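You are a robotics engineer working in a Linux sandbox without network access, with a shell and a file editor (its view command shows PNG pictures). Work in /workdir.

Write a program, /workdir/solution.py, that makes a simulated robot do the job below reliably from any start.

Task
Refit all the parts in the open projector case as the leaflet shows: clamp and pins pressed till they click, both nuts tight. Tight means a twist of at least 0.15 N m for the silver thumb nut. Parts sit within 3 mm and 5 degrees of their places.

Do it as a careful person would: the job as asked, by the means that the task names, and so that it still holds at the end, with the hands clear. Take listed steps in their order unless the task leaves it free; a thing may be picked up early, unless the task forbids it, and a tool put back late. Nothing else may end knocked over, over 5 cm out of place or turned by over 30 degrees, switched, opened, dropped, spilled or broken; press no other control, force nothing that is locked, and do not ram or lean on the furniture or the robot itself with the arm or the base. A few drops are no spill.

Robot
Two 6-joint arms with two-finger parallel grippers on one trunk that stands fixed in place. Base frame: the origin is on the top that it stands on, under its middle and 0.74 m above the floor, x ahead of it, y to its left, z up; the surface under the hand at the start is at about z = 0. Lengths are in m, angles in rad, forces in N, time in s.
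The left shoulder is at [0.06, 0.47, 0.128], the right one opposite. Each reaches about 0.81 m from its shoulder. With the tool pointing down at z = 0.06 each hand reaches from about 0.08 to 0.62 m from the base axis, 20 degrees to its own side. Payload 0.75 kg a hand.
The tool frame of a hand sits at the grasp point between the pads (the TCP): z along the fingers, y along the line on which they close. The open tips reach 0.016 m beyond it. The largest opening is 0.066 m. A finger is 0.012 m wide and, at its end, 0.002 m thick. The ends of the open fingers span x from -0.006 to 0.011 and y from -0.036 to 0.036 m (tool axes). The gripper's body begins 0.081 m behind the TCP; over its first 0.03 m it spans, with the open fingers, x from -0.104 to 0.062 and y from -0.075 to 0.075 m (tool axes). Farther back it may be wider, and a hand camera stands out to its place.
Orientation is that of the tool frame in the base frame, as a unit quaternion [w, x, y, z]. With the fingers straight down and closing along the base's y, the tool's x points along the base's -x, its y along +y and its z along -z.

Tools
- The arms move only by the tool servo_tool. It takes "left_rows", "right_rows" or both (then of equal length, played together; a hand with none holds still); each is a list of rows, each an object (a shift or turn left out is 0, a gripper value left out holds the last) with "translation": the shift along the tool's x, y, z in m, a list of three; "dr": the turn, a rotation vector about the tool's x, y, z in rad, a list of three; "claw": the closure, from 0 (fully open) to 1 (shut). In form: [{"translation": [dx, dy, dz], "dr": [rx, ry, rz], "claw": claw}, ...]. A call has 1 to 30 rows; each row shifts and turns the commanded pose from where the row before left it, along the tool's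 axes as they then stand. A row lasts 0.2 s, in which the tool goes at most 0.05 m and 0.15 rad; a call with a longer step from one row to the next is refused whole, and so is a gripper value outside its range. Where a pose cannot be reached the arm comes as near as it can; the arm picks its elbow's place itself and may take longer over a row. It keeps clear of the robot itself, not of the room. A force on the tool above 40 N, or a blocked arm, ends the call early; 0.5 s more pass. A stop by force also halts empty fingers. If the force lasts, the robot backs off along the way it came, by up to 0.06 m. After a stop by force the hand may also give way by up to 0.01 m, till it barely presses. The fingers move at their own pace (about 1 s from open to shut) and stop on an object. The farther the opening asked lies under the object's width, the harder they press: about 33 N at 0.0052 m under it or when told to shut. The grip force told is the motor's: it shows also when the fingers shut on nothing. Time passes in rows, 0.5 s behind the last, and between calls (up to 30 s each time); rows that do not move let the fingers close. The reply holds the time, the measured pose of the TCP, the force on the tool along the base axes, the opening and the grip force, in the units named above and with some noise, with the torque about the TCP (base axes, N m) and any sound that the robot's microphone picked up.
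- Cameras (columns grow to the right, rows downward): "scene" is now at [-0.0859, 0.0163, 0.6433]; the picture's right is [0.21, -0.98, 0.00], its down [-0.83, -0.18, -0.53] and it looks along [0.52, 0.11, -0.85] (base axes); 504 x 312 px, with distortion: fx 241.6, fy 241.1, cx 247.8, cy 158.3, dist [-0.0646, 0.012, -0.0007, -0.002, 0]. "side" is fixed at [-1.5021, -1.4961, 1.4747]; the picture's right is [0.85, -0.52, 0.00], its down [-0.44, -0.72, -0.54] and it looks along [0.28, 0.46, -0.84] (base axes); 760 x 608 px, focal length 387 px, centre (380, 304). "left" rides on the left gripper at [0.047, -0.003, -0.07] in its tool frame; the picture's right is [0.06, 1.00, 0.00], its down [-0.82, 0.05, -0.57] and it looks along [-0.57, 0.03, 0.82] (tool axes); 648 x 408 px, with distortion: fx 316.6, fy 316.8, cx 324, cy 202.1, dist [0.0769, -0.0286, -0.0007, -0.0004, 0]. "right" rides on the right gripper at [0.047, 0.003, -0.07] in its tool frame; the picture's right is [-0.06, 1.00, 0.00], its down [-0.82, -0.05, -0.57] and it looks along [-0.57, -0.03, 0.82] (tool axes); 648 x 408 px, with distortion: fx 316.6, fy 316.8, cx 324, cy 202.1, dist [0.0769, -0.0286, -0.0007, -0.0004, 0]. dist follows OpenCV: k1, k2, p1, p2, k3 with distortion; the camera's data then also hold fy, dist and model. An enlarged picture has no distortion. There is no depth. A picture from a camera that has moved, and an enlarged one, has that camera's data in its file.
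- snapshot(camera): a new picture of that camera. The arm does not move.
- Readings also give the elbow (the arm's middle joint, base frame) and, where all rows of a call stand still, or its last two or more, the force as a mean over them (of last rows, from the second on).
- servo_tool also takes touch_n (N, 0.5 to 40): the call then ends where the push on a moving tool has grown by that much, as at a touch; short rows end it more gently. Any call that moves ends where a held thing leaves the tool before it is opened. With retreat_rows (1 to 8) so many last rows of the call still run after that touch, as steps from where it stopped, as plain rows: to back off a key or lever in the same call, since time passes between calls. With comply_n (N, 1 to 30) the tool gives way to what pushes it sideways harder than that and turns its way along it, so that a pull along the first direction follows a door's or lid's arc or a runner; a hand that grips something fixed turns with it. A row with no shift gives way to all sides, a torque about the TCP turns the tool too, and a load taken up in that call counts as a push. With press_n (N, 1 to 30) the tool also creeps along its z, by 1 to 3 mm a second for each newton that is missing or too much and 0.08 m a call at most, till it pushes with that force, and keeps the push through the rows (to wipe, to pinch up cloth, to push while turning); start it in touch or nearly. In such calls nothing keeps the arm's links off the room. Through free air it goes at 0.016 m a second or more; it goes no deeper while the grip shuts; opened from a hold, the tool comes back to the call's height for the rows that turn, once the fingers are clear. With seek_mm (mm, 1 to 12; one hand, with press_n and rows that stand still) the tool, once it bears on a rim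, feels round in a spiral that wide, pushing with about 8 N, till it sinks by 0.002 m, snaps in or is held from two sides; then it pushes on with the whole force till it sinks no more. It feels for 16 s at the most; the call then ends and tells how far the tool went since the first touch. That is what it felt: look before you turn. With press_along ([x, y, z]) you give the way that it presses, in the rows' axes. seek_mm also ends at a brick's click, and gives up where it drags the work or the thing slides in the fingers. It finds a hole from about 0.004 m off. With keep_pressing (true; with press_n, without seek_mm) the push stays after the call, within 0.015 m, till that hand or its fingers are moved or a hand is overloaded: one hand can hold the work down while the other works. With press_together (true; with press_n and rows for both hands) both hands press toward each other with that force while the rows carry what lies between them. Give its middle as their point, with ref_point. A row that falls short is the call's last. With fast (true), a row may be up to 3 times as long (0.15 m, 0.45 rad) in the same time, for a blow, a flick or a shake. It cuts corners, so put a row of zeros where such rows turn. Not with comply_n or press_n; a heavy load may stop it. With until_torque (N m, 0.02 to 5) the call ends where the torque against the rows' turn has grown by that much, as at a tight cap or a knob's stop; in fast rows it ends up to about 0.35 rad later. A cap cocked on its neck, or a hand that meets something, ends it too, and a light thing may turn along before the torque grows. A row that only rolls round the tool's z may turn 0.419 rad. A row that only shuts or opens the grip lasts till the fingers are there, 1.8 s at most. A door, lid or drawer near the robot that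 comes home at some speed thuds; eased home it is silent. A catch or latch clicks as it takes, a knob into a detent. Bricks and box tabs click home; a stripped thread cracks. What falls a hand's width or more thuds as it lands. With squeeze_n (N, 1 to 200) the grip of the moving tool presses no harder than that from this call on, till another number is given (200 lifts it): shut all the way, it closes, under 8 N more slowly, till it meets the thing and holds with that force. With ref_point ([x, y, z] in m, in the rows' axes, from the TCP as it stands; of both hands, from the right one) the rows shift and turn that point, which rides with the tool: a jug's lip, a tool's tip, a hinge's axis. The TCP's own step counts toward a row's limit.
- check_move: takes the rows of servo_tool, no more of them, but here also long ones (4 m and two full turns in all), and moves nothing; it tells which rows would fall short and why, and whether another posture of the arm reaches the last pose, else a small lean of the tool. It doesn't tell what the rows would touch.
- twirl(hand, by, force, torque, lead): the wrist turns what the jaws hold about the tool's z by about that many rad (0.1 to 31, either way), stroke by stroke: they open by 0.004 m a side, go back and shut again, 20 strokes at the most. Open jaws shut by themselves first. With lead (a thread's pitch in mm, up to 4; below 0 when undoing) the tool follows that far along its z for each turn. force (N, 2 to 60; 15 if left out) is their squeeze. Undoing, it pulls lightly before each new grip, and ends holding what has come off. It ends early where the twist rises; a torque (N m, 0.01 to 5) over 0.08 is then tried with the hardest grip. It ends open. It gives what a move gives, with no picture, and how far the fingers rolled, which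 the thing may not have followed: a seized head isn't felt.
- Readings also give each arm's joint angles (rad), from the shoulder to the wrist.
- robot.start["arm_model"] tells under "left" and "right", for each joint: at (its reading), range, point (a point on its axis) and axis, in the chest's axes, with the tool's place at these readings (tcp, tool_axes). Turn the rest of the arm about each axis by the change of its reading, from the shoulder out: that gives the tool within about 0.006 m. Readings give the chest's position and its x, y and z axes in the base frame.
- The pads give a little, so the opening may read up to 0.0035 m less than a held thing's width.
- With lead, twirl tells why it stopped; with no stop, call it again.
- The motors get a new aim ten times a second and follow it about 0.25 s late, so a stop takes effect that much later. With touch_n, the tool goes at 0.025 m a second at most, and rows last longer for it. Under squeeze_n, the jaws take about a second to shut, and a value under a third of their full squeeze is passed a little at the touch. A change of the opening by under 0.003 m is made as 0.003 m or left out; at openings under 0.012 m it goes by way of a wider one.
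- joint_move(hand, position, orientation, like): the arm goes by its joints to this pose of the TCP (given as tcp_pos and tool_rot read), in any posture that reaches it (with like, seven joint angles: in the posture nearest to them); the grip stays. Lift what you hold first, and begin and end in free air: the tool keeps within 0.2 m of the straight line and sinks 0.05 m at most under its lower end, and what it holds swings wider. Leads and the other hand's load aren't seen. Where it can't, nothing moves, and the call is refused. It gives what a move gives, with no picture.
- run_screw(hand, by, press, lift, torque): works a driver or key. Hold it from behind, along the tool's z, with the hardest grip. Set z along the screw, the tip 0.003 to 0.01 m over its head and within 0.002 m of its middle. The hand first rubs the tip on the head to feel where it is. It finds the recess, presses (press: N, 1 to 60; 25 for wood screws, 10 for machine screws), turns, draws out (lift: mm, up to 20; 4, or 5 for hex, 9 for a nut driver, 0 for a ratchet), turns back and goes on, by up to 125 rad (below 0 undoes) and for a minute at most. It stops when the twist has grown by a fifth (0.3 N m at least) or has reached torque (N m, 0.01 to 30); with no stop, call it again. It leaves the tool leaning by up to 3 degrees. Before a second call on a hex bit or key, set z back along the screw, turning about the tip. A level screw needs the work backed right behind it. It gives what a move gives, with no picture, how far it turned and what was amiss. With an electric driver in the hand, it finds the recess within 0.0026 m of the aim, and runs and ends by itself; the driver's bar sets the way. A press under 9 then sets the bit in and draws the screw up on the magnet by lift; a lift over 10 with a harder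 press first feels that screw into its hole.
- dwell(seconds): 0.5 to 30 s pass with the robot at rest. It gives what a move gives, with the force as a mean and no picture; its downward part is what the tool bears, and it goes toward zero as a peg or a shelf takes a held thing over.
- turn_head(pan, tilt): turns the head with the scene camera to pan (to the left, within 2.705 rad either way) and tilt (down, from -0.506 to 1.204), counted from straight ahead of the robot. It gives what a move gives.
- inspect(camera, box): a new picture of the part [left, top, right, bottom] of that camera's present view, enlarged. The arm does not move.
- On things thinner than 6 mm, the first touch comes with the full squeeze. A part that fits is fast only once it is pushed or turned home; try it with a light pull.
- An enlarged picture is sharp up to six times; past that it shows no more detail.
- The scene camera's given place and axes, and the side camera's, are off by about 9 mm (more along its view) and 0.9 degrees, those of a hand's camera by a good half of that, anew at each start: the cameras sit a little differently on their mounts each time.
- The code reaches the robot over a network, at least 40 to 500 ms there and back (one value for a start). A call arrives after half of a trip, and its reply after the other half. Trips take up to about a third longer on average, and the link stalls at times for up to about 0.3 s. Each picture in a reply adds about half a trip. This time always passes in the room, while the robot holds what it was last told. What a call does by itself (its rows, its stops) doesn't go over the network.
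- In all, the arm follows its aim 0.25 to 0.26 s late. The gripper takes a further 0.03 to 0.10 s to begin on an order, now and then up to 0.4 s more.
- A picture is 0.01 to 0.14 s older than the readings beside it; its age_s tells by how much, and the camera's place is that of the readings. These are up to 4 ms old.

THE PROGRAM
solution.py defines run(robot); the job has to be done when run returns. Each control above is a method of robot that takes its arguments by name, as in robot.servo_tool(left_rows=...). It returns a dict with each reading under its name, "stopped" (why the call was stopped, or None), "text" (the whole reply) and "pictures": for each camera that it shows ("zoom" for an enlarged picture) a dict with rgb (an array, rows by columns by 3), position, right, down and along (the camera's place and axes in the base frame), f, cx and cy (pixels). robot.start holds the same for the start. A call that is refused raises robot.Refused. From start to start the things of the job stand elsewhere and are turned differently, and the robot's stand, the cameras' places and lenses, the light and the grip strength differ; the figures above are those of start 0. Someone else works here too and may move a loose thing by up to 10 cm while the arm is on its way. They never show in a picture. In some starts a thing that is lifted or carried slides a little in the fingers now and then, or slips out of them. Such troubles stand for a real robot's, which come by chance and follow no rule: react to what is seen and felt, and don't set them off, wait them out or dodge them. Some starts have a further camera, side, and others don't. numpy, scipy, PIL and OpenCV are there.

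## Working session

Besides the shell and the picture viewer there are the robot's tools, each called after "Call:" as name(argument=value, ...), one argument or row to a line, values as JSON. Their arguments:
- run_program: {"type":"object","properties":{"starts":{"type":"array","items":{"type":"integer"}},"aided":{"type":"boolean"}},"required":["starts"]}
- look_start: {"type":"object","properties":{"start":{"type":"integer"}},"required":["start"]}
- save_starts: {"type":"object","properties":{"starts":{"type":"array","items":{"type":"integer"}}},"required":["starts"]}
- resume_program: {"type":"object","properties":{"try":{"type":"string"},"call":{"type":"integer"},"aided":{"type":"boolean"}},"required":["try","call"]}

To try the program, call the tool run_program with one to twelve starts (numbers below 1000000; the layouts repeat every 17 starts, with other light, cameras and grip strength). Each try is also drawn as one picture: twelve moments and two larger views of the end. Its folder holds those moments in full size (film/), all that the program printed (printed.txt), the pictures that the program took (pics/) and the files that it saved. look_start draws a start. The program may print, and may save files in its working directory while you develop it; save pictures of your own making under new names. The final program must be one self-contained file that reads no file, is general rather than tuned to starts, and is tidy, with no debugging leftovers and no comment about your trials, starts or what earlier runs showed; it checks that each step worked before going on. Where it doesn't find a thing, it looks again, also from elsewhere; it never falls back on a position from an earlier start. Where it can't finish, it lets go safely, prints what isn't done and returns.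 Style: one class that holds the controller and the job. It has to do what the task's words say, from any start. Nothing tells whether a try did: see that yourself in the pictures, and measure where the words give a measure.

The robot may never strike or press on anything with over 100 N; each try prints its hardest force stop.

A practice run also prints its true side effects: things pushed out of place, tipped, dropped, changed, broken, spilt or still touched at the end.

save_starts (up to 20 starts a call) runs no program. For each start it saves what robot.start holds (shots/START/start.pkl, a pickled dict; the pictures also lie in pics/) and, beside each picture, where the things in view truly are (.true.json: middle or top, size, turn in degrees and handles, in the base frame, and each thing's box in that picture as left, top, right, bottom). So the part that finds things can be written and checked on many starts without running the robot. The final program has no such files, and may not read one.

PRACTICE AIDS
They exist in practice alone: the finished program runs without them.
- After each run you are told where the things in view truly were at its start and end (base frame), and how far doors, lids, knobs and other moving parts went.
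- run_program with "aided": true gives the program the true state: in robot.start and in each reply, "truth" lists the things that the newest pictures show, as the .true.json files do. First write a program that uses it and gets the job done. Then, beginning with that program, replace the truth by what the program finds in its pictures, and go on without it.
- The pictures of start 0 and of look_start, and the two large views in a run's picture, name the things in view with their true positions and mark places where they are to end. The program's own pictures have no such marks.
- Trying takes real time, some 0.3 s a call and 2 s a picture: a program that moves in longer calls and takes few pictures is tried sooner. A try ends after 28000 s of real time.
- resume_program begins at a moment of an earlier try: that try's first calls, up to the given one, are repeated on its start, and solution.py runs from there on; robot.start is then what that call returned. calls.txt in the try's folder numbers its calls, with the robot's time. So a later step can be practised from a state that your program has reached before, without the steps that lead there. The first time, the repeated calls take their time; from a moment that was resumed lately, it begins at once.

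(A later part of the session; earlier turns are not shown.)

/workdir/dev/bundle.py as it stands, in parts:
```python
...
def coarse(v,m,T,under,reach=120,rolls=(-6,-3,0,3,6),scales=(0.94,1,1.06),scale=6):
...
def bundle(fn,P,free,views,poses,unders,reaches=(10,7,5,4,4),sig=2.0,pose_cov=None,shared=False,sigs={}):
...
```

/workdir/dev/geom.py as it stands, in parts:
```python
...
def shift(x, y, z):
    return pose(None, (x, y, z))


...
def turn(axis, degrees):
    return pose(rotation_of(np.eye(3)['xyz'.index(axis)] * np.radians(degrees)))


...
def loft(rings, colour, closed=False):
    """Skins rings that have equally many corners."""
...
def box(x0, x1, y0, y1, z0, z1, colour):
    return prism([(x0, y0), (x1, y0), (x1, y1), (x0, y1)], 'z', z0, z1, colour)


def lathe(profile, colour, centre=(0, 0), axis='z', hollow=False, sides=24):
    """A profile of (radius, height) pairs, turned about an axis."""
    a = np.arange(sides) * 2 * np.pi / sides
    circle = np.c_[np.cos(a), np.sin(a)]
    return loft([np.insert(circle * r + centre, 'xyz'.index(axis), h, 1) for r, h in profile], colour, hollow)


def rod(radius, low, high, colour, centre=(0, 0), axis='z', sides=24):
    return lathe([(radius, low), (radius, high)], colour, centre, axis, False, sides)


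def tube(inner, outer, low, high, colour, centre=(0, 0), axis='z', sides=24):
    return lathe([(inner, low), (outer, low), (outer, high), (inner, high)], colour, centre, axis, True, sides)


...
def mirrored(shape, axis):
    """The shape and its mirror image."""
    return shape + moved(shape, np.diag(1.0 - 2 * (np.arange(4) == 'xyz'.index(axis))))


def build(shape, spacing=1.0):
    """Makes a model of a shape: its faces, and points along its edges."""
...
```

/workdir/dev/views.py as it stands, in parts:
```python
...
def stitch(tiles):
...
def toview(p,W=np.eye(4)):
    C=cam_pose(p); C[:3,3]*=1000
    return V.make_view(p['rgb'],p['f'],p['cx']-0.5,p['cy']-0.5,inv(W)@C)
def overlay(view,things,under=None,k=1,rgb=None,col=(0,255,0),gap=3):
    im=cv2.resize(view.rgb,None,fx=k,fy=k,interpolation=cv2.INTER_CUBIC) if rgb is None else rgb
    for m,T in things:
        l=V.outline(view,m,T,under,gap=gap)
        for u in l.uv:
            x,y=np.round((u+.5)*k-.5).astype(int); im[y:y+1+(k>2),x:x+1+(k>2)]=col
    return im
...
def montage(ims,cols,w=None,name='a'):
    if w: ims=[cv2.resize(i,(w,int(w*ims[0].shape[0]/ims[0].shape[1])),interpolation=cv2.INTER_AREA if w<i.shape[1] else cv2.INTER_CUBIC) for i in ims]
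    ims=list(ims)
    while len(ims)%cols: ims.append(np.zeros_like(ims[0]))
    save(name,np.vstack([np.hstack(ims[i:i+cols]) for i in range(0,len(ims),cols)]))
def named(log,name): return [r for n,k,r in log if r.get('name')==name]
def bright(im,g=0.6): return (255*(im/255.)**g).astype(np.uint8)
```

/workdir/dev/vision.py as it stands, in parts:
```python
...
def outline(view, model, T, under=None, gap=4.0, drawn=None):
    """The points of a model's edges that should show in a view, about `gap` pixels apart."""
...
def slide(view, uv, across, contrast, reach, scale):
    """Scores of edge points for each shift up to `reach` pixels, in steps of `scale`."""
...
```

Call:
run_program(
  starts=[0,1,2,3,4,5,6,7,8],
  aided=true,
)

```text
start 0: the program ran to its end; ended at 10 s after 22 calls; force stops 0; side effects: none; picture: runs/009_start0/film.png
truly, at the start (base frame, m): open projector case middle [0.368, 0.125, 0.038], turned -91.0 degrees; blue fresnel lens middle [0.212, 0.395, 0.034], turned -89.0 degrees; red heat glass middle [0.21, 0.483, 0.034], turned -89.0 degrees; green picture panel middle [0.212, 0.351, 0.034], turned -89.0 degrees; yellow fresnel lens middle [0.211, 0.439, 0.034], turned -89.0 degrees; orange folding mirror middle [0.298, 0.397, 0.034], turned -89.0 degrees; white air filter middle [0.296, 0.485, 0.033], turned -89.0 degrees; cooling fan middle [0.166, 0.225, 0.025], turned 71.0 degrees; brown power board middle [0.43, 0.423, 0.01], turned 64.0 degrees; finned lamp block middle [0.427, 0.512, 0.025], turned 147.0 degrees; light funnel middle [0.386, 0.367, 0.024], turned 173.0 degrees; lens barrel middle [0.341, -0.268, 0.027], turned -19.0 degrees; optics cover middle [0.431, -0.122, 0.01], turned -98.0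 degrees; green main board middle [0.148, -0.073, 0.009], turned 121.0 degrees; round speaker middle [0.528, 0.094, 0.012], turned -126.0 degrees; round speaker middle [0.545, -0.273, 0.012], turned 105.0 degrees
truly, at the end (base frame, m): open projector case middle [0.368, 0.125, 0.038], turned -91.0 degrees; blue fresnel lens middle [0.212, 0.395, 0.034], turned -89.0 degrees; red heat glass middle [0.21, 0.483, 0.034], turned -89.0 degrees; green picture panel middle [0.212, 0.351, 0.034], turned -89.0 degrees; yellow fresnel lens middle [0.211, 0.439, 0.034], turned -89.0 degrees; orange folding mirror middle [0.298, 0.397, 0.034], turned -89.0 degrees; white air filter middle [0.296, 0.485, 0.033], turned -89.0 degrees; cooling fan middle [0.166, 0.225, 0.025], turned 71.0 degrees; brown power board middle [0.43, 0.423, 0.01], turned 64.0 degrees; finned lamp block middle [0.427, 0.512, 0.025], turned 147.0 degrees; light funnel middle [0.386, 0.367, 0.024], turned 173.0 degrees; lens barrel middle [0.341, -0.268, 0.027], turned -19.0 degrees; optics cover middle [0.431, -0.122, 0.01], turned -98.0 degrees; green main board middle [0.148, -0.073, 0.009], turned 121.0 degrees; round speaker middle [0.528, 0.094, 0.012], turned -126.0 degrees; round speaker middle [0.545, -0.273, 0.012], turned 105.0 degrees
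{'scene': (312, 504, 3), 'right': (408, 648, 3), 'left': (408, 648, 3), 'side': (608, 760, 3)}

start 1: the program ran to its end; ended at 8 s after 23 calls; force stops 0; side effects: none; picture: runs/009_start1/film.png
truly, at the start (base frame, m): open projector case middle [0.35, 0.27, 0.038], turned -90.0 degrees; blue fresnel lens middle [0.239, 0.548, 0.034], turned -102.0 degrees; red heat glass middle [0.257, 0.634, 0.034], turned -102.0 degrees; green picture panel middle [0.23, 0.505, 0.034], turned -102.0 degrees; yellow fresnel lens middle [0.248, 0.591, 0.034], turned -102.0 degrees; orange folding mirror middle [0.323, 0.531, 0.034], turned -102.0 degrees; white air filter middle [0.341, 0.617, 0.033], turned -102.0 degrees; cooling fan middle [0.06, 0.33, 0.025], turned -39.0 degrees; brown power board middle [0.559, 0.593, 0.01], turned 165.0 degrees; finned lamp block middle [0.515, 0.462, 0.025], turned 33.0 degrees; light funnel middle [0.455, 0.565, 0.024], turned 168.0 degrees; lens barrel middle [0.064, 0.147, 0.024], turned -179.0 degrees; optics cover middle [0.448, 0.006, 0.01], turned -88.0 degrees; green main board middle [0.405, -0.11, 0.009], turned -90.0 degrees; round speaker middle [0.585, -0.101, 0.012], turned 61.0 degrees; round speaker middle [0.379, -0.21, 0.012], turned -20.0 degrees
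truly, at the end (base frame, m): open projector case middle [0.35, 0.27, 0.038], turned -90.0 degrees; blue fresnel lens middle [0.239, 0.548, 0.034], turned -102.0 degrees; red heat glass middle [0.257, 0.634, 0.034], turned -102.0 degrees; green picture panel middle [0.23, 0.505, 0.034], turned -102.0 degrees; yellow fresnel lens middle [0.248, 0.591, 0.034], turned -102.0 degrees; orange folding mirror middle [0.323, 0.531, 0.034], turned -102.0 degrees; white air filter middle [0.341, 0.617, 0.033], turned -102.0 degrees; cooling fan middle [0.06, 0.33, 0.025], turned -39.0 degrees; brown power board middle [0.559, 0.593, 0.01], turned 165.0 degrees; finned lamp block middle [0.515, 0.462, 0.025], turned 33.0 degrees; light funnel middle [0.455, 0.565, 0.024], turned 168.0 degrees; lens barrel middle [0.064, 0.147, 0.024], turned -179.0 degrees; optics cover middle [0.448, 0.006, 0.01], turned -88.0 degrees; green main board middle [0.405, -0.11, 0.009], turned -90.0 degrees; round speaker middle [0.585, -0.101, 0.012], turned 61.0 degrees; round speaker middle [0.379, -0.21, 0.012], turned -20.0 degrees
{'scene': (312, 504, 3), 'right': (408, 648, 3), 'left': (408, 648, 3), 'side': (608, 760, 3)}

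start 2: the program ran to its end; ended at 9 s after 23 calls; force stops 0; side effects: none; picture: runs/009_start2/film.png
truly, at the start (base frame, m): open projector case middle [0.411, 0.267, 0.038], turned 83.0 degrees; blue fresnel lens middle [0.223, 0.533, 0.034], turned -93.0 degrees; red heat glass middle [0.228, 0.621, 0.034], turned -93.0 degrees; green picture panel middle [0.221, 0.489, 0.034], turned -93.0 degrees; yellow fresnel lens middle [0.226, 0.577, 0.034], turned -93.0 degrees; orange folding mirror middle [0.309, 0.529, 0.034], turned -93.0 degrees; white air filter middle [0.314, 0.617, 0.033], turned -93.0 degrees; cooling fan middle [0.184, 0.347, 0.025], turned -179.0 degrees; brown power board middle [0.095, 0.614, 0.01], turned 77.0 degrees; finned lamp block middle [0.55, 0.581, 0.025], turned 79.0 degrees; light funnel middle [0.492, 0.492, 0.024], turned 134.0 degrees; lens barrel middle [0.423, 0.043, 0.024], turned -87.0 degrees; optics cover middle [0.151, 0.19, 0.01], turned 80.0 degrees; green main board middle [0.425, -0.202, 0.009], turned 110.0 degrees; round speaker middle [0.654, -0.032, 0.012], turned -156.0 degrees; round speaker middle [0.455, -0.106, 0.012], turned -80.0 degrees
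truly, at the end (base frame, m): open projector case middle [0.411, 0.267, 0.038], turned 83.0 degrees; blue fresnel lens middle [0.223, 0.533, 0.034], turned -93.0 degrees; red heat glass middle [0.228, 0.621, 0.034], turned -93.0 degrees; green picture panel middle [0.221, 0.489, 0.034], turned -93.0 degrees; yellow fresnel lens middle [0.226, 0.577, 0.034], turned -93.0 degrees; orange folding mirror middle [0.309, 0.529, 0.034], turned -93.0 degrees; white air filter middle [0.314, 0.617, 0.033], turned -93.0 degrees; cooling fan middle [0.184, 0.347, 0.025], turned -179.0 degrees; brown power board middle [0.095, 0.614, 0.01], turned 77.0 degrees; finned lamp block middle [0.55, 0.581, 0.025], turned 79.0 degrees; light funnel middle [0.492, 0.492, 0.024], turned 134.0 degrees; lens barrel middle [0.423, 0.043, 0.024], turned -87.0 degrees; optics cover middle [0.151, 0.19, 0.01], turned 80.0 degrees; green main board middle [0.425, -0.202, 0.009], turned 110.0 degrees; round speaker middle [0.654, -0.032, 0.012], turned -156.0 degrees; round speaker middle [0.455, -0.106, 0.012], turned -80.0 degrees
{'scene': (312, 504, 3), 'right': (408, 648, 3), 'left': (408, 648, 3), 'side': (608, 760, 3)}

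start 3: the program ran to its end; ended at 18 s after 23 calls; force stops 0; side effects: none; picture: runs/009_start3/film.png
truly, at the start (base frame, m): open projector case middle [0.26, 0.134, 0.038], turned -177.0 degrees; blue fresnel lens middle [0.228, 0.421, 0.034], turned -94.0 degrees; red heat glass middle [0.234, 0.509, 0.034], turned -94.0 degrees; green picture panel middle [0.225, 0.378, 0.034], turned -94.0 degrees; yellow fresnel lens middle [0.231, 0.465, 0.034], turned -94.0 degrees; orange folding mirror middle [0.314, 0.416, 0.034], turned -94.0 degrees; white air filter middle [0.32, 0.504, 0.033], turned -94.0 degrees; cooling fan middle [0.519, 0.307, 0.025], turned -54.0 degrees; brown power board middle [0.333, 0.282, 0.01], turned -179.0 degrees; finned lamp block middle [0.508, 0.164, 0.025], turned 44.0 degrees; light funnel middle [0.483, 0.452, 0.024], turned -109.0 degrees; lens barrel middle [0.282, -0.37, 0.024], turned -25.0 degrees; optics cover middle [0.444, -0.231, 0.01], turned 170.0 degrees; green main board middle [0.611, -0.209, 0.009], turned -67.0 degrees; round speaker middle [0.472, -0.074, 0.012], turned -171.0 degrees; round speaker middle [0.392, -0.358, 0.012], turned 9.0 degrees
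truly, at the end (base frame, m): open projector case middle [0.26, 0.134, 0.038], turned -177.0 degrees; blue fresnel lens middle [0.228, 0.421, 0.034], turned -94.0 degrees; red heat glass middle [0.234, 0.509, 0.034], turned -94.0 degrees; green picture panel middle [0.225, 0.378, 0.034], turned -94.0 degrees; yellow fresnel lens middle [0.231, 0.465, 0.034], turned -94.0 degrees; orange folding mirror middle [0.314, 0.416, 0.034], turned -94.0 degrees; white air filter middle [0.32, 0.504, 0.033], turned -94.0 degrees; cooling fan middle [0.519, 0.307, 0.025], turned -54.0 degrees; brown power board middle [0.333, 0.282, 0.01], turned -179.0 degrees; finned lamp block middle [0.508, 0.164, 0.025], turned 44.0 degrees; light funnel middle [0.483, 0.452, 0.024], turned -109.0 degrees; lens barrel middle [0.282, -0.37, 0.024], turned -25.0 degrees; optics cover middle [0.444, -0.231, 0.01], turned 170.0 degrees; green main board middle [0.611, -0.209, 0.009], turned -67.0 degrees; round speaker middle [0.472, -0.074, 0.012], turned -171.0 degrees; round speaker middle [0.392, -0.358, 0.012], turned 9.0 degrees
{'scene': (312, 504, 3), 'right': (408, 648, 3), 'left': (408, 648, 3), 'side': (608, 760, 3)}

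start 4: the program ran to its end; ended at 11 s after 22 calls; force stops 0; side effects: none; picture: runs/009_start4/film.png
truly, at the start (base frame, m): open projector case middle [0.373, 0.17, 0.038], turned -95.0 degrees; blue fresnel lens middle [0.244, 0.46, 0.034], turned -83.0 degrees; red heat glass middle [0.233, 0.548, 0.034], turned -83.0 degrees; green picture panel middle [0.249, 0.417, 0.034], turned -83.0 degrees; yellow fresnel lens middle [0.238, 0.504, 0.034], turned -83.0 degrees; orange folding mirror middle [0.329, 0.471, 0.034], turned -83.0 degrees; white air filter middle [0.319, 0.558, 0.033], turned -83.0 degrees; cooling fan middle [0.125, 0.111, 0.025], turned 7.0 degrees; brown power board middle [0.05, 0.316, 0.01], turned 97.0 degrees; finned lamp block middle [0.598, 0.489, 0.025], turned -12.0 degrees; light funnel middle [0.447, 0.416, 0.024], turned 176.0 degrees; lens barrel middle [0.278, -0.068, 0.035], turned -90.0 degrees; optics cover middle [0.564, -0.156, 0.01], turned 72.0 degrees; green main board middle [0.426, -0.204, 0.009], turned 130.0 degrees; round speaker middle [0.081, -0.209, 0.012], turned -135.0 degrees; round speaker middle [0.696, -0.143, 0.012], turned 127.0 degrees
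truly, at the end (base frame, m): open projector case middle [0.373, 0.17, 0.038], turned -95.0 degrees; blue fresnel lens middle [0.244, 0.46, 0.034], turned -83.0 degrees; red heat glass middle [0.233, 0.548, 0.034], turned -83.0 degrees; green picture panel middle [0.249, 0.417, 0.034], turned -83.0 degrees; yellow fresnel lens middle [0.238, 0.504, 0.034], turned -83.0 degrees; orange folding mirror middle [0.329, 0.471, 0.034], turned -83.0 degrees; white air filter middle [0.319, 0.558, 0.033], turned -83.0 degrees; cooling fan middle [0.125, 0.111, 0.025], turned 7.0 degrees; brown power board middle [0.05, 0.316, 0.01], turned 97.0 degrees; finned lamp block middle [0.598, 0.489, 0.025], turned -12.0 degrees; light funnel middle [0.447, 0.416, 0.024], turned 176.0 degrees; lens barrel middle [0.278, -0.068, 0.035], turned -90.0 degrees; optics cover middle [0.564, -0.156, 0.01], turned 72.0 degrees; green main board middle [0.426, -0.204, 0.009], turned 130.0 degrees; round speaker middle [0.081, -0.209, 0.012], turned -135.0 degrees; round speaker middle [0.696, -0.143, 0.012], turned 127.0 degrees
{'scene': (312, 504, 3), 'right': (408, 648, 3), 'left': (408, 648, 3), 'side': (608, 760, 3)}

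start 5: the program ran to its end; ended at 12 s after 23 calls; force stops 0; side effects: none; picture: runs/009_start5/film.png
truly, at the start (base frame, m): open projector case middle [0.261, 0.17, 0.038], turned 26.0 degrees; blue fresnel lens middle [0.216, 0.463, 0.034], turned -76.0 degrees; red heat glass middle [0.194, 0.548, 0.034], turned -76.0 degrees; green picture panel middle [0.227, 0.42, 0.034], turned -76.0 degrees; yellow fresnel lens middle [0.205, 0.505, 0.034], turned -76.0 degrees; orange folding mirror middle [0.299, 0.484, 0.034], turned -75.0 degrees; white air filter middle [0.277, 0.569, 0.033], turned -76.0 degrees; cooling fan middle [0.498, 0.262, 0.025], turned -14.0 degrees; brown power board middle [0.494, 0.516, 0.01], turned -2.0 degrees; finned lamp block middle [0.4, 0.471, 0.025], turned 12.0 degrees; light funnel middle [0.416, 0.569, 0.024], turned 77.0 degrees; lens barrel middle [0.277, -0.068, 0.035], turned -90.0 degrees; optics cover middle [0.601, -0.138, 0.01], turned -111.0 degrees; green main board middle [0.234, -0.328, 0.009], turned -125.0 degrees; round speaker middle [0.46, -0.247, 0.012], turned 22.0 degrees; round speaker middle [0.598, -0.266, 0.012], turned -61.0 degrees
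truly, at the end (base frame, m): open projector case middle [0.261, 0.17, 0.038], turned 26.0 degrees; blue fresnel lens middle [0.216, 0.463, 0.034], turned -76.0 degrees; red heat glass middle [0.194, 0.548, 0.034], turned -76.0 degrees; green picture panel middle [0.227, 0.42, 0.034], turned -76.0 degrees; yellow fresnel lens middle [0.205, 0.505, 0.034], turned -76.0 degrees; orange folding mirror middle [0.299, 0.484, 0.034], turned -75.0 degrees; white air filter middle [0.277, 0.569, 0.033], turned -76.0 degrees; cooling fan middle [0.498, 0.262, 0.025], turned -14.0 degrees; brown power board middle [0.494, 0.516, 0.01], turned -2.0 degrees; finned lamp block middle [0.4, 0.471, 0.025], turned 12.0 degrees; light funnel middle [0.416, 0.569, 0.024], turned 77.0 degrees; lens barrel middle [0.277, -0.068, 0.035], turned -90.0 degrees; optics cover middle [0.601, -0.138, 0.01], turned -111.0 degrees; green main board middle [0.234, -0.328, 0.009], turned -125.0 degrees; round speaker middle [0.46, -0.247, 0.012], turned 22.0 degrees; round speaker middle [0.598, -0.266, 0.012], turned -61.0 degrees
{'scene': (312, 504, 3), 'right': (408, 648, 3), 'left': (408, 648, 3), 'side': (608, 760, 3)}

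start 6: the program ran to its end; ended at 11 s after 23 calls; force stops 0; side effects: none; picture: runs/009_start6/film.png
truly, at the start (base frame, m): open projector case middle [0.35, 0.17, 0.038], turned -90.0 degrees; blue fresnel lens middle [0.245, 0.473, 0.034], turned -98.0 degrees; red heat glass middle [0.257, 0.56, 0.034], turned -98.0 degrees; green picture panel middle [0.239, 0.43, 0.034], turned -98.0 degrees; yellow fresnel lens middle [0.251, 0.517, 0.034], turned -98.0 degrees; orange folding mirror middle [0.33, 0.462, 0.034], turned -98.0 degrees; white air filter middle [0.342, 0.549, 0.033], turned -98.0 degrees; cooling fan middle [0.496, 0.585, 0.025], turned -48.0 degrees; brown power board middle [0.504, 0.486, 0.01], turned 84.0 degrees; finned lamp block middle [0.438, 0.418, 0.025], turned -106.0 degrees; light funnel middle [0.109, 0.324, 0.024], turned 82.0 degrees; lens barrel middle [0.294, -0.057, 0.035], turned 36.0 degrees; optics cover middle [0.451, -0.064, 0.01], turned 93.0 degrees; green main board middle [0.436, -0.343, 0.009], turned -179.0 degrees; round speaker middle [0.519, 0.146, 0.012], turned -115.0 degrees; round speaker middle [0.628, -0.232, 0.012], turned -17.0 degrees
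truly, at the end (base frame, m): open projector case middle [0.35, 0.17, 0.038], turned -90.0 degrees; blue fresnel lens middle [0.245, 0.473, 0.034], turned -98.0 degrees; red heat glass middle [0.257, 0.56, 0.034], turned -98.0 degrees; green picture panel middle [0.239, 0.43, 0.034], turned -98.0 degrees; yellow fresnel lens middle [0.251, 0.517, 0.034], turned -98.0 degrees; orange folding mirror middle [0.33, 0.462, 0.034], turned -98.0 degrees; white air filter middle [0.342, 0.549, 0.033], turned -98.0 degrees; cooling fan middle [0.496, 0.585, 0.025], turned -48.0 degrees; brown power board middle [0.504, 0.486, 0.01], turned 84.0 degrees; finned lamp block middle [0.438, 0.418, 0.025], turned -106.0 degrees; light funnel middle [0.109, 0.324, 0.024], turned 82.0 degrees; lens barrel middle [0.294, -0.057, 0.035], turned 36.0 degrees; optics cover middle [0.451, -0.064, 0.01], turned 93.0 degrees; green main board middle [0.436, -0.343, 0.009], turned -179.0 degrees; round speaker middle [0.519, 0.146, 0.012], turned -115.0 degrees; round speaker middle [0.628, -0.232, 0.012], turned -17.0 degrees
{'scene': (312, 504, 3), 'right': (408, 648, 3), 'left': (408, 648, 3), 'side': (608, 760, 3)}

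start 7: the program ran to its end; ended at 7 s after 23 calls; force stops 0; side effects: none; picture: runs/009_start7/film.png
truly, at the start (base frame, m): open projector case middle [0.368, 0.262, 0.038], turned -88.0 degrees; blue fresnel lens middle [0.247, 0.514, 0.034], turned -89.0 degrees; red heat glass middle [0.245, 0.602, 0.034], turned -89.0 degrees; green picture panel middle [0.247, 0.47, 0.034], turned -89.0 degrees; yellow fresnel lens middle [0.246, 0.558, 0.034], turned -89.0 degrees; orange folding mirror middle [0.333, 0.515, 0.034], turned -89.0 degrees; white air filter middle [0.331, 0.603, 0.033], turned -89.0 degrees; cooling fan middle [0.599, 0.578, 0.025], turned -178.0 degrees; brown power board middle [0.467, 0.586, 0.01], turned 14.0 degrees; finned lamp block middle [0.145, 0.627, 0.025], turned 11.0 degrees; light funnel middle [0.603, 0.665, 0.024], turned 149.0 degrees; lens barrel middle [0.266, 0.015, 0.035], turned -162.0 degrees; optics cover middle [0.432, -0.018, 0.01], turned -91.0 degrees; green main board middle [0.647, 0.012, 0.009], turned 57.0 degrees; round speaker middle [0.608, -0.113, 0.012], turned -159.0 degrees; round speaker middle [0.463, -0.135, 0.012], turned -14.0 degrees
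truly, at the end (base frame, m): open projector case middle [0.368, 0.262, 0.038], turned -88.0 degrees; blue fresnel lens middle [0.247, 0.514, 0.034], turned -89.0 degrees; red heat glass middle [0.245, 0.602, 0.034], turned -89.0 degrees; green picture panel middle [0.247, 0.47, 0.034], turned -89.0 degrees; yellow fresnel lens middle [0.246, 0.558, 0.034], turned -89.0 degrees; orange folding mirror middle [0.333, 0.515, 0.034], turned -89.0 degrees; white air filter middle [0.331, 0.603, 0.033], turned -89.0 degrees; cooling fan middle [0.599, 0.578, 0.025], turned -178.0 degrees; brown power board middle [0.467, 0.586, 0.01], turned 14.0 degrees; finned lamp block middle [0.145, 0.627, 0.025], turned 11.0 degrees; light funnel middle [0.603, 0.665, 0.024], turned 149.0 degrees; lens barrel middle [0.266, 0.015, 0.035], turned -162.0 degrees; optics cover middle [0.432, -0.018, 0.01], turned -91.0 degrees; green main board middle [0.647, 0.012, 0.009], turned 57.0 degrees; round speaker middle [0.608, -0.113, 0.012], turned -159.0 degrees; round speaker middle [0.463, -0.135, 0.012], turned -14.0 degrees
{'scene': (312, 504, 3), 'right': (408, 648, 3), 'left': (408, 648, 3), 'side': (608, 760, 3)}

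start 8: the program ran to its end; ended at 8 s after 23 calls; force stops 0; side effects: none; picture: runs/009_start8/film.png
truly, at the start (base frame, m): open projector case middle [0.38, 0.131, 0.038], turned 2.0 degrees; blue fresnel lens middle [0.238, 0.447, 0.034], turned -93.0 degrees; red heat glass middle [0.242, 0.535, 0.034], turned -93.0 degrees; green picture panel middle [0.235, 0.403, 0.034], turned -93.0 degrees; yellow fresnel lens middle [0.24, 0.491, 0.034], turned -93.0 degrees; orange folding mirror middle [0.324, 0.442, 0.034], turned -93.0 degrees; white air filter middle [0.328, 0.53, 0.033], turned -93.0 degrees; cooling fan middle [0.119, 0.324, 0.025], turned 82.0 degrees; brown power board middle [0.509, 0.567, 0.01], turned -66.0 degrees; finned lamp block middle [0.442, 0.388, 0.025], turned -29.0 degrees; light funnel middle [0.377, 0.303, 0.024], turned -114.0 degrees; lens barrel middle [0.437, -0.21, 0.024], turned 90.0 degrees; optics cover middle [0.586, -0.149, 0.01], turned -9.0 degrees; green main board middle [0.523, -0.308, 0.009], turned 163.0 degrees; round speaker middle [0.448, -0.035, 0.012], turned 4.0 degrees; round speaker middle [0.267, -0.277, 0.012], turned 43.0 degrees
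truly, at the end (base frame, m): open projector case middle [0.38, 0.131, 0.038], turned 2.0 degrees; blue fresnel lens middle [0.238, 0.447, 0.034], turned -93.0 degrees; red heat glass middle [0.242, 0.535, 0.034], turned -93.0 degrees; green picture panel middle [0.235, 0.403, 0.034], turned -93.0 degrees; yellow fresnel lens middle [0.24, 0.491, 0.034], turned -93.0 degrees; orange folding mirror middle [0.324, 0.442, 0.034], turned -93.0 degrees; white air filter middle [0.328, 0.53, 0.033], turned -93.0 degrees; cooling fan middle [0.119, 0.324, 0.025], turned 82.0 degrees; brown power board middle [0.509, 0.567, 0.01], turned -66.0 degrees; finned lamp block middle [0.442, 0.388, 0.025], turned -29.0 degrees; light funnel middle [0.377, 0.303, 0.024], turned -114.0 degrees; lens barrel middle [0.437, -0.21, 0.024], turned 90.0 degrees; optics cover middle [0.586, -0.149, 0.01], turned -9.0 degrees; green main board middle [0.523, -0.308, 0.009], turned 163.0 degrees; round speaker middle [0.448, -0.035, 0.012], turned 4.0 degrees; round speaker middle [0.267, -0.277, 0.012], turned 43.0 degrees
{'scene': (312, 504, 3), 'right': (408, 648, 3), 'left': (408, 648, 3), 'side': (608, 760, 3)}
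```

```bash
ls /workdir/runs
```

```text
002_start6
003_start6
004_start6
005_start6
006_start6
007_start6
008_start6
009_start0
009_start1
009_start2
009_start3
009_start4
009_start5
009_start6
009_start7
009_start8
```

```bash
cd /workdir/dev; cat > t11.py <<'E'
from dev2 import *
ims=[]
for s in range(9):
    log=pickle.load(open(f'../runs/009_start{s}/log.pkl','rb'))
    w=named(log,'whole')[0]['pictures']['zoom']; t=named(log,'tile')
    print(s,w['rgb'].shape,round(w['f'],1),round(w['cx'],1),round(w['cy'],1),[ (round(x['pictures']['zoom']['f']),round(x['pictures']['zoom']['cx']),round(x['pictures']['zoom']['cy'])) for x in t[:3]],log[0][2]['head pan, tilt'],np.round(w['position'],3),round(np.mean([x['wall'] for x in t]),2))
    ims.append(stitch([x['pictures']['zoom'] for x in t])['rgb'])
montage(ims,3,w=660)
print(t[5]['truth'][:2])
E
python3 t11.py
```

```text
0 (313, 504, 3) 221.5 245.7 158.0 [(857, 943, 604), (902, 479, 615), (889, -8, 611)] [0.216, 1.009] [-0.086  0.016  0.643] 0.39
1 (313, 504, 3) 213.2 245.1 158.0 [(823, 941, 602), (866, 478, 613), (854, -7, 609)] [0.382, 0.946] [-0.085  0.03   0.648] 0.37
2 (313, 504, 3) 191.8 245.7 158.0 [(740, 940, 602), (773, 477, 610), (761, -5, 605)] [0.372, 1.059] [-0.093  0.026  0.64 ] 0.3
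3 (313, 504, 3) 214.4 245.1 158.0 [(828, 942, 603), (871, 478, 613), (859, -7, 609)] [0.222, 1.15] [-0.097  0.014  0.633] 0.48
4 (313, 504, 3) 213.3 245.1 158.0 [(824, 941, 602), (866, 478, 613), (854, -7, 609)] [0.356, 1.075] [-0.094  0.025  0.638] 0.32
5 (313, 504, 3) 240.6 246.3 158.1 [(933, 946, 606), (980, 480, 617), (968, -9, 613)] [0.145, 1.011] [-0.085  0.011  0.643] 0.38
6 (313, 504, 3) 253.7 245.4 158.1 [(986, 949, 607), (1034, 480, 619), (1022, -9, 615)] [0.145, 0.948] [-0.081  0.012  0.648] 0.33
7 (313, 504, 3) 225.8 245.2 158.1 [(874, 944, 604), (919, 479, 615), (907, -8, 611)] [0.513, 1.108] [-0.1    0.034  0.636] 0.35
8 (313, 504, 3) 241.9 245.4 158.1 [(937, 946, 606), (986, 480, 617), (973, -9, 614)] [0.113, 0.918] [-0.078  0.009  0.65 ] 0.36
[{'name': 'open projector case', 'centre': [0.38, 0.131, 0.038], 'size': [0.32, 0.236, 0.076], 'yaw': 2.0, 'tilt': 0, 'foot_top_z': [0.0, 0.076]}, {'name': 'blue fresnel lens', 'centre': [0.238, 0.447, 0.034], 'size': [0.006, 0.058, 0.052], 'yaw': -93.0, 'tilt': 0, 'foot_top_z': [0.008, 0.06]}]
```

View /workdir/v/a.png

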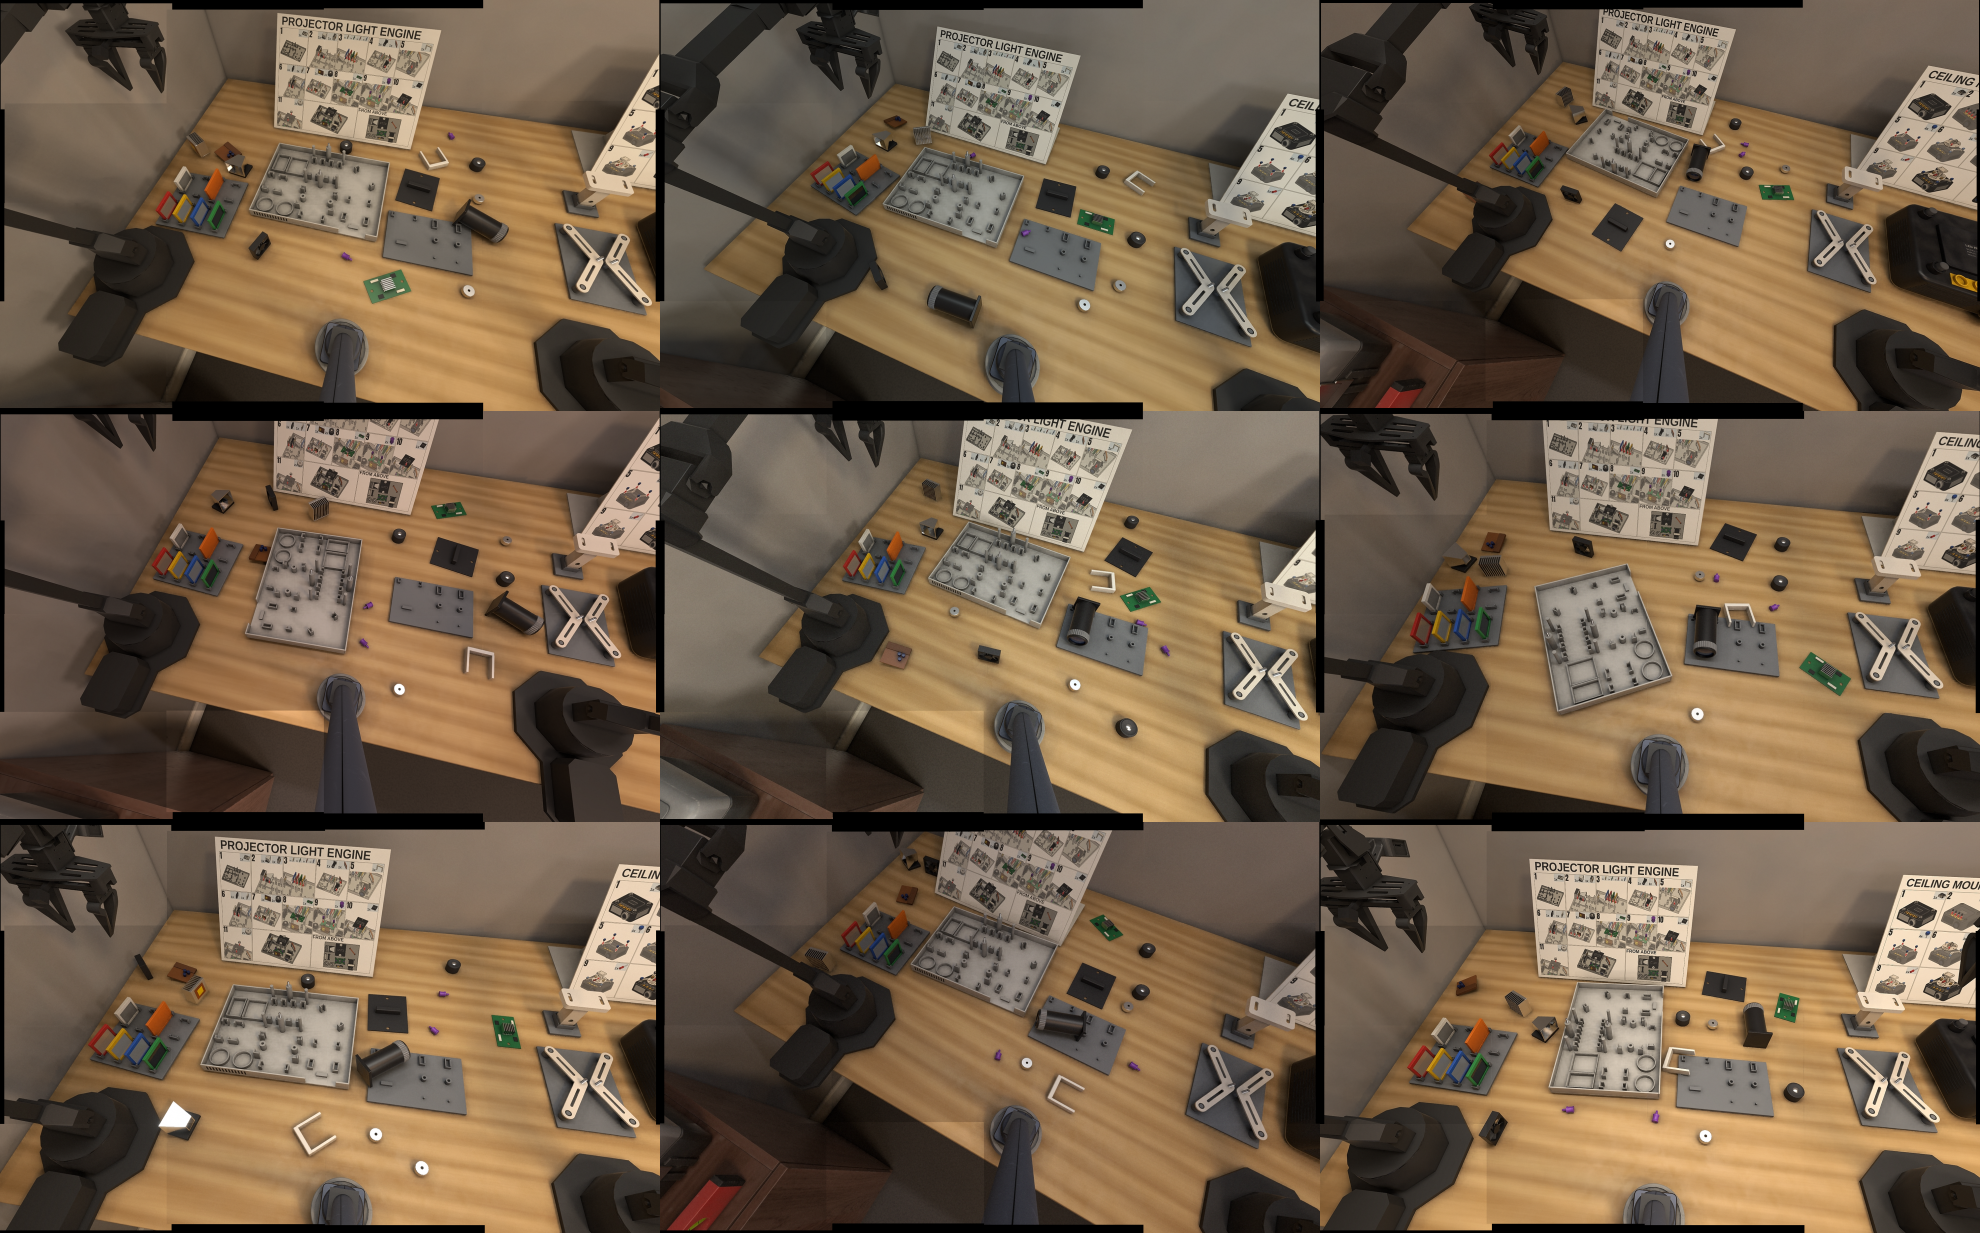

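```bash
cd /workdir/dev; cat > pm.py <<'E'
from geom import *
N=(np.nan,)*3; BK=(45,43,42); SI=(175,170,165)
def ring(w,l,h,b,c,d=0):
    return loft([[(x,s*(l-i),h/2+t*(h/2-i)) for s,t in((-1,-1),(1,-1),(1,1),(-1,1))] for x,i in((-w,0),(w,0),(w,b),(-w,b))],c,True)
def plate(c,l=29,w=3,h=52,b=6,p=1,pane=N,p2=None):
    return ring(w,l,h,b,c)+box(-p,p if p2 is None else p2,b-l,l-b,b,h-b,pane)
def lamp(x0=-15,x1=15,pl=6,ft=1.8,base=3,ow=16,oh=14,oz=27,ot=1,yw=9,yh=8,yt=2.2,fy=26,fx=-15):
    s=box(x1-pl,x1,-26,26,0,50,N)+box(x0,x1-pl,-26,26,0,base,N)
    for y in np.linspace(-fy,fy-ft,10): s+=box(fx,x1-pl,y,y+ft,base,50,N)
    return s+box(x1,x1+ot,-ow,ow,oz-oh,oz+oh,(150,75,25))+box(x1+ot,x1+yt,-yw,yw,oz-yh,oz+yh,(230,180,10))
def power(t=1.5,fh=14,fw=4,cr=4,ch=10,y1=-21,z1=19,y2=-11,z2=19,y3=-16,z3=29):
    B=(130,75,50)
    s=box(-t,t,-29,29,fh,52,B)+box(-fw,fw,-29,29,0,fh,B)+box(-12,-t,4,24,18,36,(220,180,30))
    for y,z in((y1,z1),(y2,z2),(y3,z3)): s+=rod(cr,t,ch,(50,50,85),(y,z),'x',16)
    return s
def fan(r=22,hub=9,hw=6):
    a=np.arange(24)*np.pi/12; c=np.c_[np.cos(a),np.sin(a)]; sq=c/np.abs(c).max(1,keepdims=True)*25
    return loft([np.c_[np.full(24,x),o+(0,25)] for x,o in((-7.5,sq),(7.5,sq),(7.5,c*r),(-7.5,c*r))],BK,True)+rod(hub,-hw,hw,BK,(0,25),'x',16)
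def barrel(r=22,rr=24,y0=-84,y1=-98,rf=23,yf=-102,ri=19,ft=3):
    return box(-27,27,-3,ft,0,54,BK)+rod(r,y0,-3,BK,(0,27),'y',48)+rod(rr,y1,y0,(100,95,92),(0,27),'y',48)+tube(ri,rf,yf,y1,BK,(0,27),'y',48)
def clamp(o=30,i=25,h=57,b=6,w=8,wl=7.7):
    W=(225,215,205)
    return box(-o,o,-w,w,h-b,h,W)+mirrored(box(i,o,-wl,wl,0,h-b,W),'x')
def cover(t=3,hl=28,hw=5,hh=19,hr=3.5,hy=47,hx=0,x=48,y=57):
    return box(-x,x,-y,y,0,t,BK)+box(-hl,hl,-hw,hw,t,hh,BK)+mirrored(rod(hr,0,t+.05,N,(hx,hy),sides=16),'y')
def nut(r=11,h=10,ri=2.6,c=.7):
    return lathe([(ri,0),(r,0),(r,h-c),(r-c,h),(ri,h)],N,hollow=True,sides=32)
def pin(L=11,rs=2.3,tip=3,rt=1,rb=6,r1=6.6,h1=2,h2=3,h3=13,h4=14,H=17,r2=7,c=.6):
    return lathe([(rt,-L),(rs,tip-L),(rs,0),(r1,0),(r1,h1),(rb,h2),(rb,h3),(r2,h4),(r2,H-c),(r2-c,H)],(120,60,150),sides=32)
def speaker(r=18,h=24,c=1,ri=16,rc=14,hc=22,rd=5.5,hd=20):
    return lathe([(r,0),(r,h-c),(r-c,h),(ri,h),(rc,hc),(rd,hd)],BK,sides=48)+rod(rd,hd-1,hd+.1,SI)
def main(t=2,hx=11,hy=11,H=18,ft=1.4,hb=4,hr=3,hp=36,ax0=-34,ax1=-14,ay0=14,ay1=19,ah=6,bx0=14,bx1=34,by0=-19,by1=-14,bh=6,cx0=19,cx1=31,cy0=9,cy1=19,ch=3.5,dx0=-31,dx1=-19,dy0=-19,dy1=-9,dh=3.5):
    s=box(-46,46,-26,26,0,t,(50,110,60))+box(-hx,hx,-hy,hy,t,hb,N)
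    for y in np.linspace(-hy,hy-ft,7): s+=box(-hx,hx,y,y+ft,hb,H,N)
    W=(225,210,185)
    return s+mirrored(rod(hr,0,t+.05,N,(hp,0),sides=16),'x')+box(ax0,ax1,ay0,ay1,t,ah,W)+box(bx0,bx1,by0,by1,t,bh,W)+box(cx0,cx1,cy0,cy1,t,ch,(70,65,60))+box(dx0,dx1,dy0,dy1,t,dh,(70,65,60))
E
cat > t12.py <<'E'
from bundle import *
import pm, sys, inspect as I
log=pickle.load(open('../runs/007_start6/log.pkl','rb'))
def at(x,y,z,yaw): return shift(x,y,z)@turn('z',yaw)
Y=lambda f:[f(a) for a in range(0,360,15)]
J={'lamp':(pm.lamp,[at(438,418,0,-106)]),
'power':(pm.power,Y(lambda a:at(504,486,8,a)@turn('y',-102)@shift(0,0,-26))+Y(lambda a:at(504,486,8,a)@turn('y',-90)@shift(0,0,-26))),
'fan':(pm.fan,[at(496,585,0,-48)]),
'mirror':(lambda b=6,p=1,p2=2.5:pm.plate((200,100,35),36,b=b,p=p,p2=p2),[at(330,462,8,-98)]),
'filter':(lambda b=5,p=2:pm.plate((220,205,190),26,4,50,b,p),[at(342,549,8,-98)]),
'green':(lambda b=6,p=1:pm.plate((60,130,65),b=b,p=p),[at(239,430,8,-98)]),
'red':(lambda b=6,p=1:pm.plate((170,45,40),b=b,p=p),[at(257,560,8,-98)]),
'barrel':(pm.barrel,[at(294,-57,35,a)@turn('x',-t)@shift(0,49,-27) for a in (36,216) for t in (0,8,16)]),
'clamp':(pm.clamp,Y(lambda a:at(128,65,8,a)@turn('x',90)@shift(0,0,-28))),
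'nut':(pm.nut,[at(135,-70,0,0)]),'cover':(pm.cover,[at(451,-64,0,93)]),
'pin':(pm.pin,Y(lambda a:at(412,-172,7,a)@turn('x',90)@shift(0,0,-3))),
'speaker':(pm.speaker,[at(628,-232,0,0)]),'main':(pm.main,[at(436,-343,0,-179),at(436,-343,0,1)])}
FIX={'lamp':('x1',),'clamp':('o',),'nut':('r',),'pin':('r2',),'speaker':('r',),'cover':('x','y')}
out=[]
for name in sys.argv[1:]:
    fn,Ts=J[name]; P={k:v.default for k,v in I.signature(fn).parameters.items()}; m=build(fn(**P),.7)
    views=[toview(r['pictures']['zoom']) for r in named(log,name)]
    if len(Ts)>1:
        sc=[]
        for T in Ts:
            s=0
            for v in views[:5]:
                l=V.outline(v,m,T,None,gap=14); s+=V.slide(v,l.uv,l.across,l.contrast,200,10).max()
            sc.append(s)
        T0=Ts[np.argmax(sc)]
    else: T0=Ts[0]
    R=[coarse(v,m,T0,None,reach=280,scale=8,rolls=(-9,-6,-3,0,3,6,9),scales=(.85,.92,1,1.08,1.16)) for v in views]
    print(name,[round(r.score,2) for r in R])
    top=max(r.score for r in R); keep=[i for i,r in enumerate(R) if r.score>.5*top]
    vs=[views[i] for i in keep]
    import io,contextlib
    b=io.StringIO()
    with contextlib.redirect_stdout(b): P,poses=bundle(fn,P,[k for k in P if k not in FIX.get(name,())],vs,[R[i].T for i in keep],[None]*len(vs),reaches=(20,14,10,7,5,4,4),sig=1.5)
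    print(*b.getvalue().splitlines()[-2:]); m=build(fn(**P),.3)
    print('  dist ratio',np.round([np.linalg.norm(T[:3,3]-v.T[:3,3])/np.linalg.norm(T0[:3,3]-v.T[:3,3]) for v,T in zip(vs,poses)],3))
    o=[overlay(v,[(m,T)],rgb=bright(v.rgb,.7),gap=4) for v,T in zip(vs,poses)]
    out+=[(o*3)[i] for i in (0,min(2,len(o)-1),len(o)-1)]
montage([cv2.resize(i,(648,408)) for i in out],3,name='a')
E
python3 t12.py lamp power fan mirror filter green red | cut -c1-400
```

```text
lamp [np.float64(0.83), np.float64(0.71), np.float64(0.68), np.float64(0.69), np.float64(0.79), np.float64(0.59), np.float64(0.65), np.float64(0.7)]
reach 4 score 0.792 7679 x0=-16.43 pl=6.82 ft=1.87 base=-4.38? ow=14.90 oh=16.59 oz=24.35? ot=0.06 yw=7.12 yh=8.25 yt=1.28 fy=26.04 fx=-16.21
  dist ratio [1.072 1.063 1.066 1.061 1.077 1.052 1.074 1.058]
power [np.float64(0.4), np.float64(0.39), np.float64(0.44), np.float64(0.4), np.float64(0.46), np.float64(0.34), np.float64(0.36), np.float64(0.39)]
reach 4 score 0.738 3292 t=1.96 fh=16.93 fw=4.00 cr=4.08 ch=10.86 y1=-17.08 z1=22.96 y2=-7.09 z2=22.98 y3=-12.05 z3=34.02
  dist ratio [1.017 1.    0.985 1.174 1.016 1.015 1.022 1.011]
fan [np.float64(0.65), np.float64(0.44), np.float64(0.56), np.float64(0.86), np.float64(0.64), np.float64(0.81), np.float64(0.58), np.float64(0.58)]
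reach 4 score 0.640 2539 r=23.56 hub=9.12 hw=6.64
  dist ratio [1.01  1.071 1.025 1.017 1.041 0.998 1.    0.999]
mirror [np.float64(0.38), np.float64(0.56), np.float64(0.56), np.float64(0.55), np.float64(0.67), np.float64(0.62), np.float64(0.61), np.float64(0.67)]
reach 4 score 0.652 2978 b=4.68 p=2.88 p2=2.33
  dist ratio [1.162 1.016 1.002 1.004 1.055 0.991 0.99  0.99 ]
filter [np.float64(0.68), np.float64(0.59), np.float64(0.68), np.float64(0.64), np.float64(0.76), np.float64(0.69), np.float64(0.71), np.float64(0.63)]
reach 4 score 0.668 2532 b=7.68 p=4.53
  dist ratio [0.986 1.    0.992 0.996 0.958 0.99  0.992 0.922]
green [np.float64(0.47), np.float64(0.48), np.float64(0.55), np.float64(0.6)]
reach 4 score 0.568 1450 b=5.25 p=4.11
  dist ratio [1.042 1.004 1.048 1.007]
red [np.float64(0.79), np.float64(0.57), np.float64(0.57), np.float64(0.73), np.float64(0.64), np.float64(0.81)]
reach 4 score 0.681 1615 b=4.85 p=2.93
  dist ratio [1.17  1.007 0.998 1.186 1.001 0.988]
```

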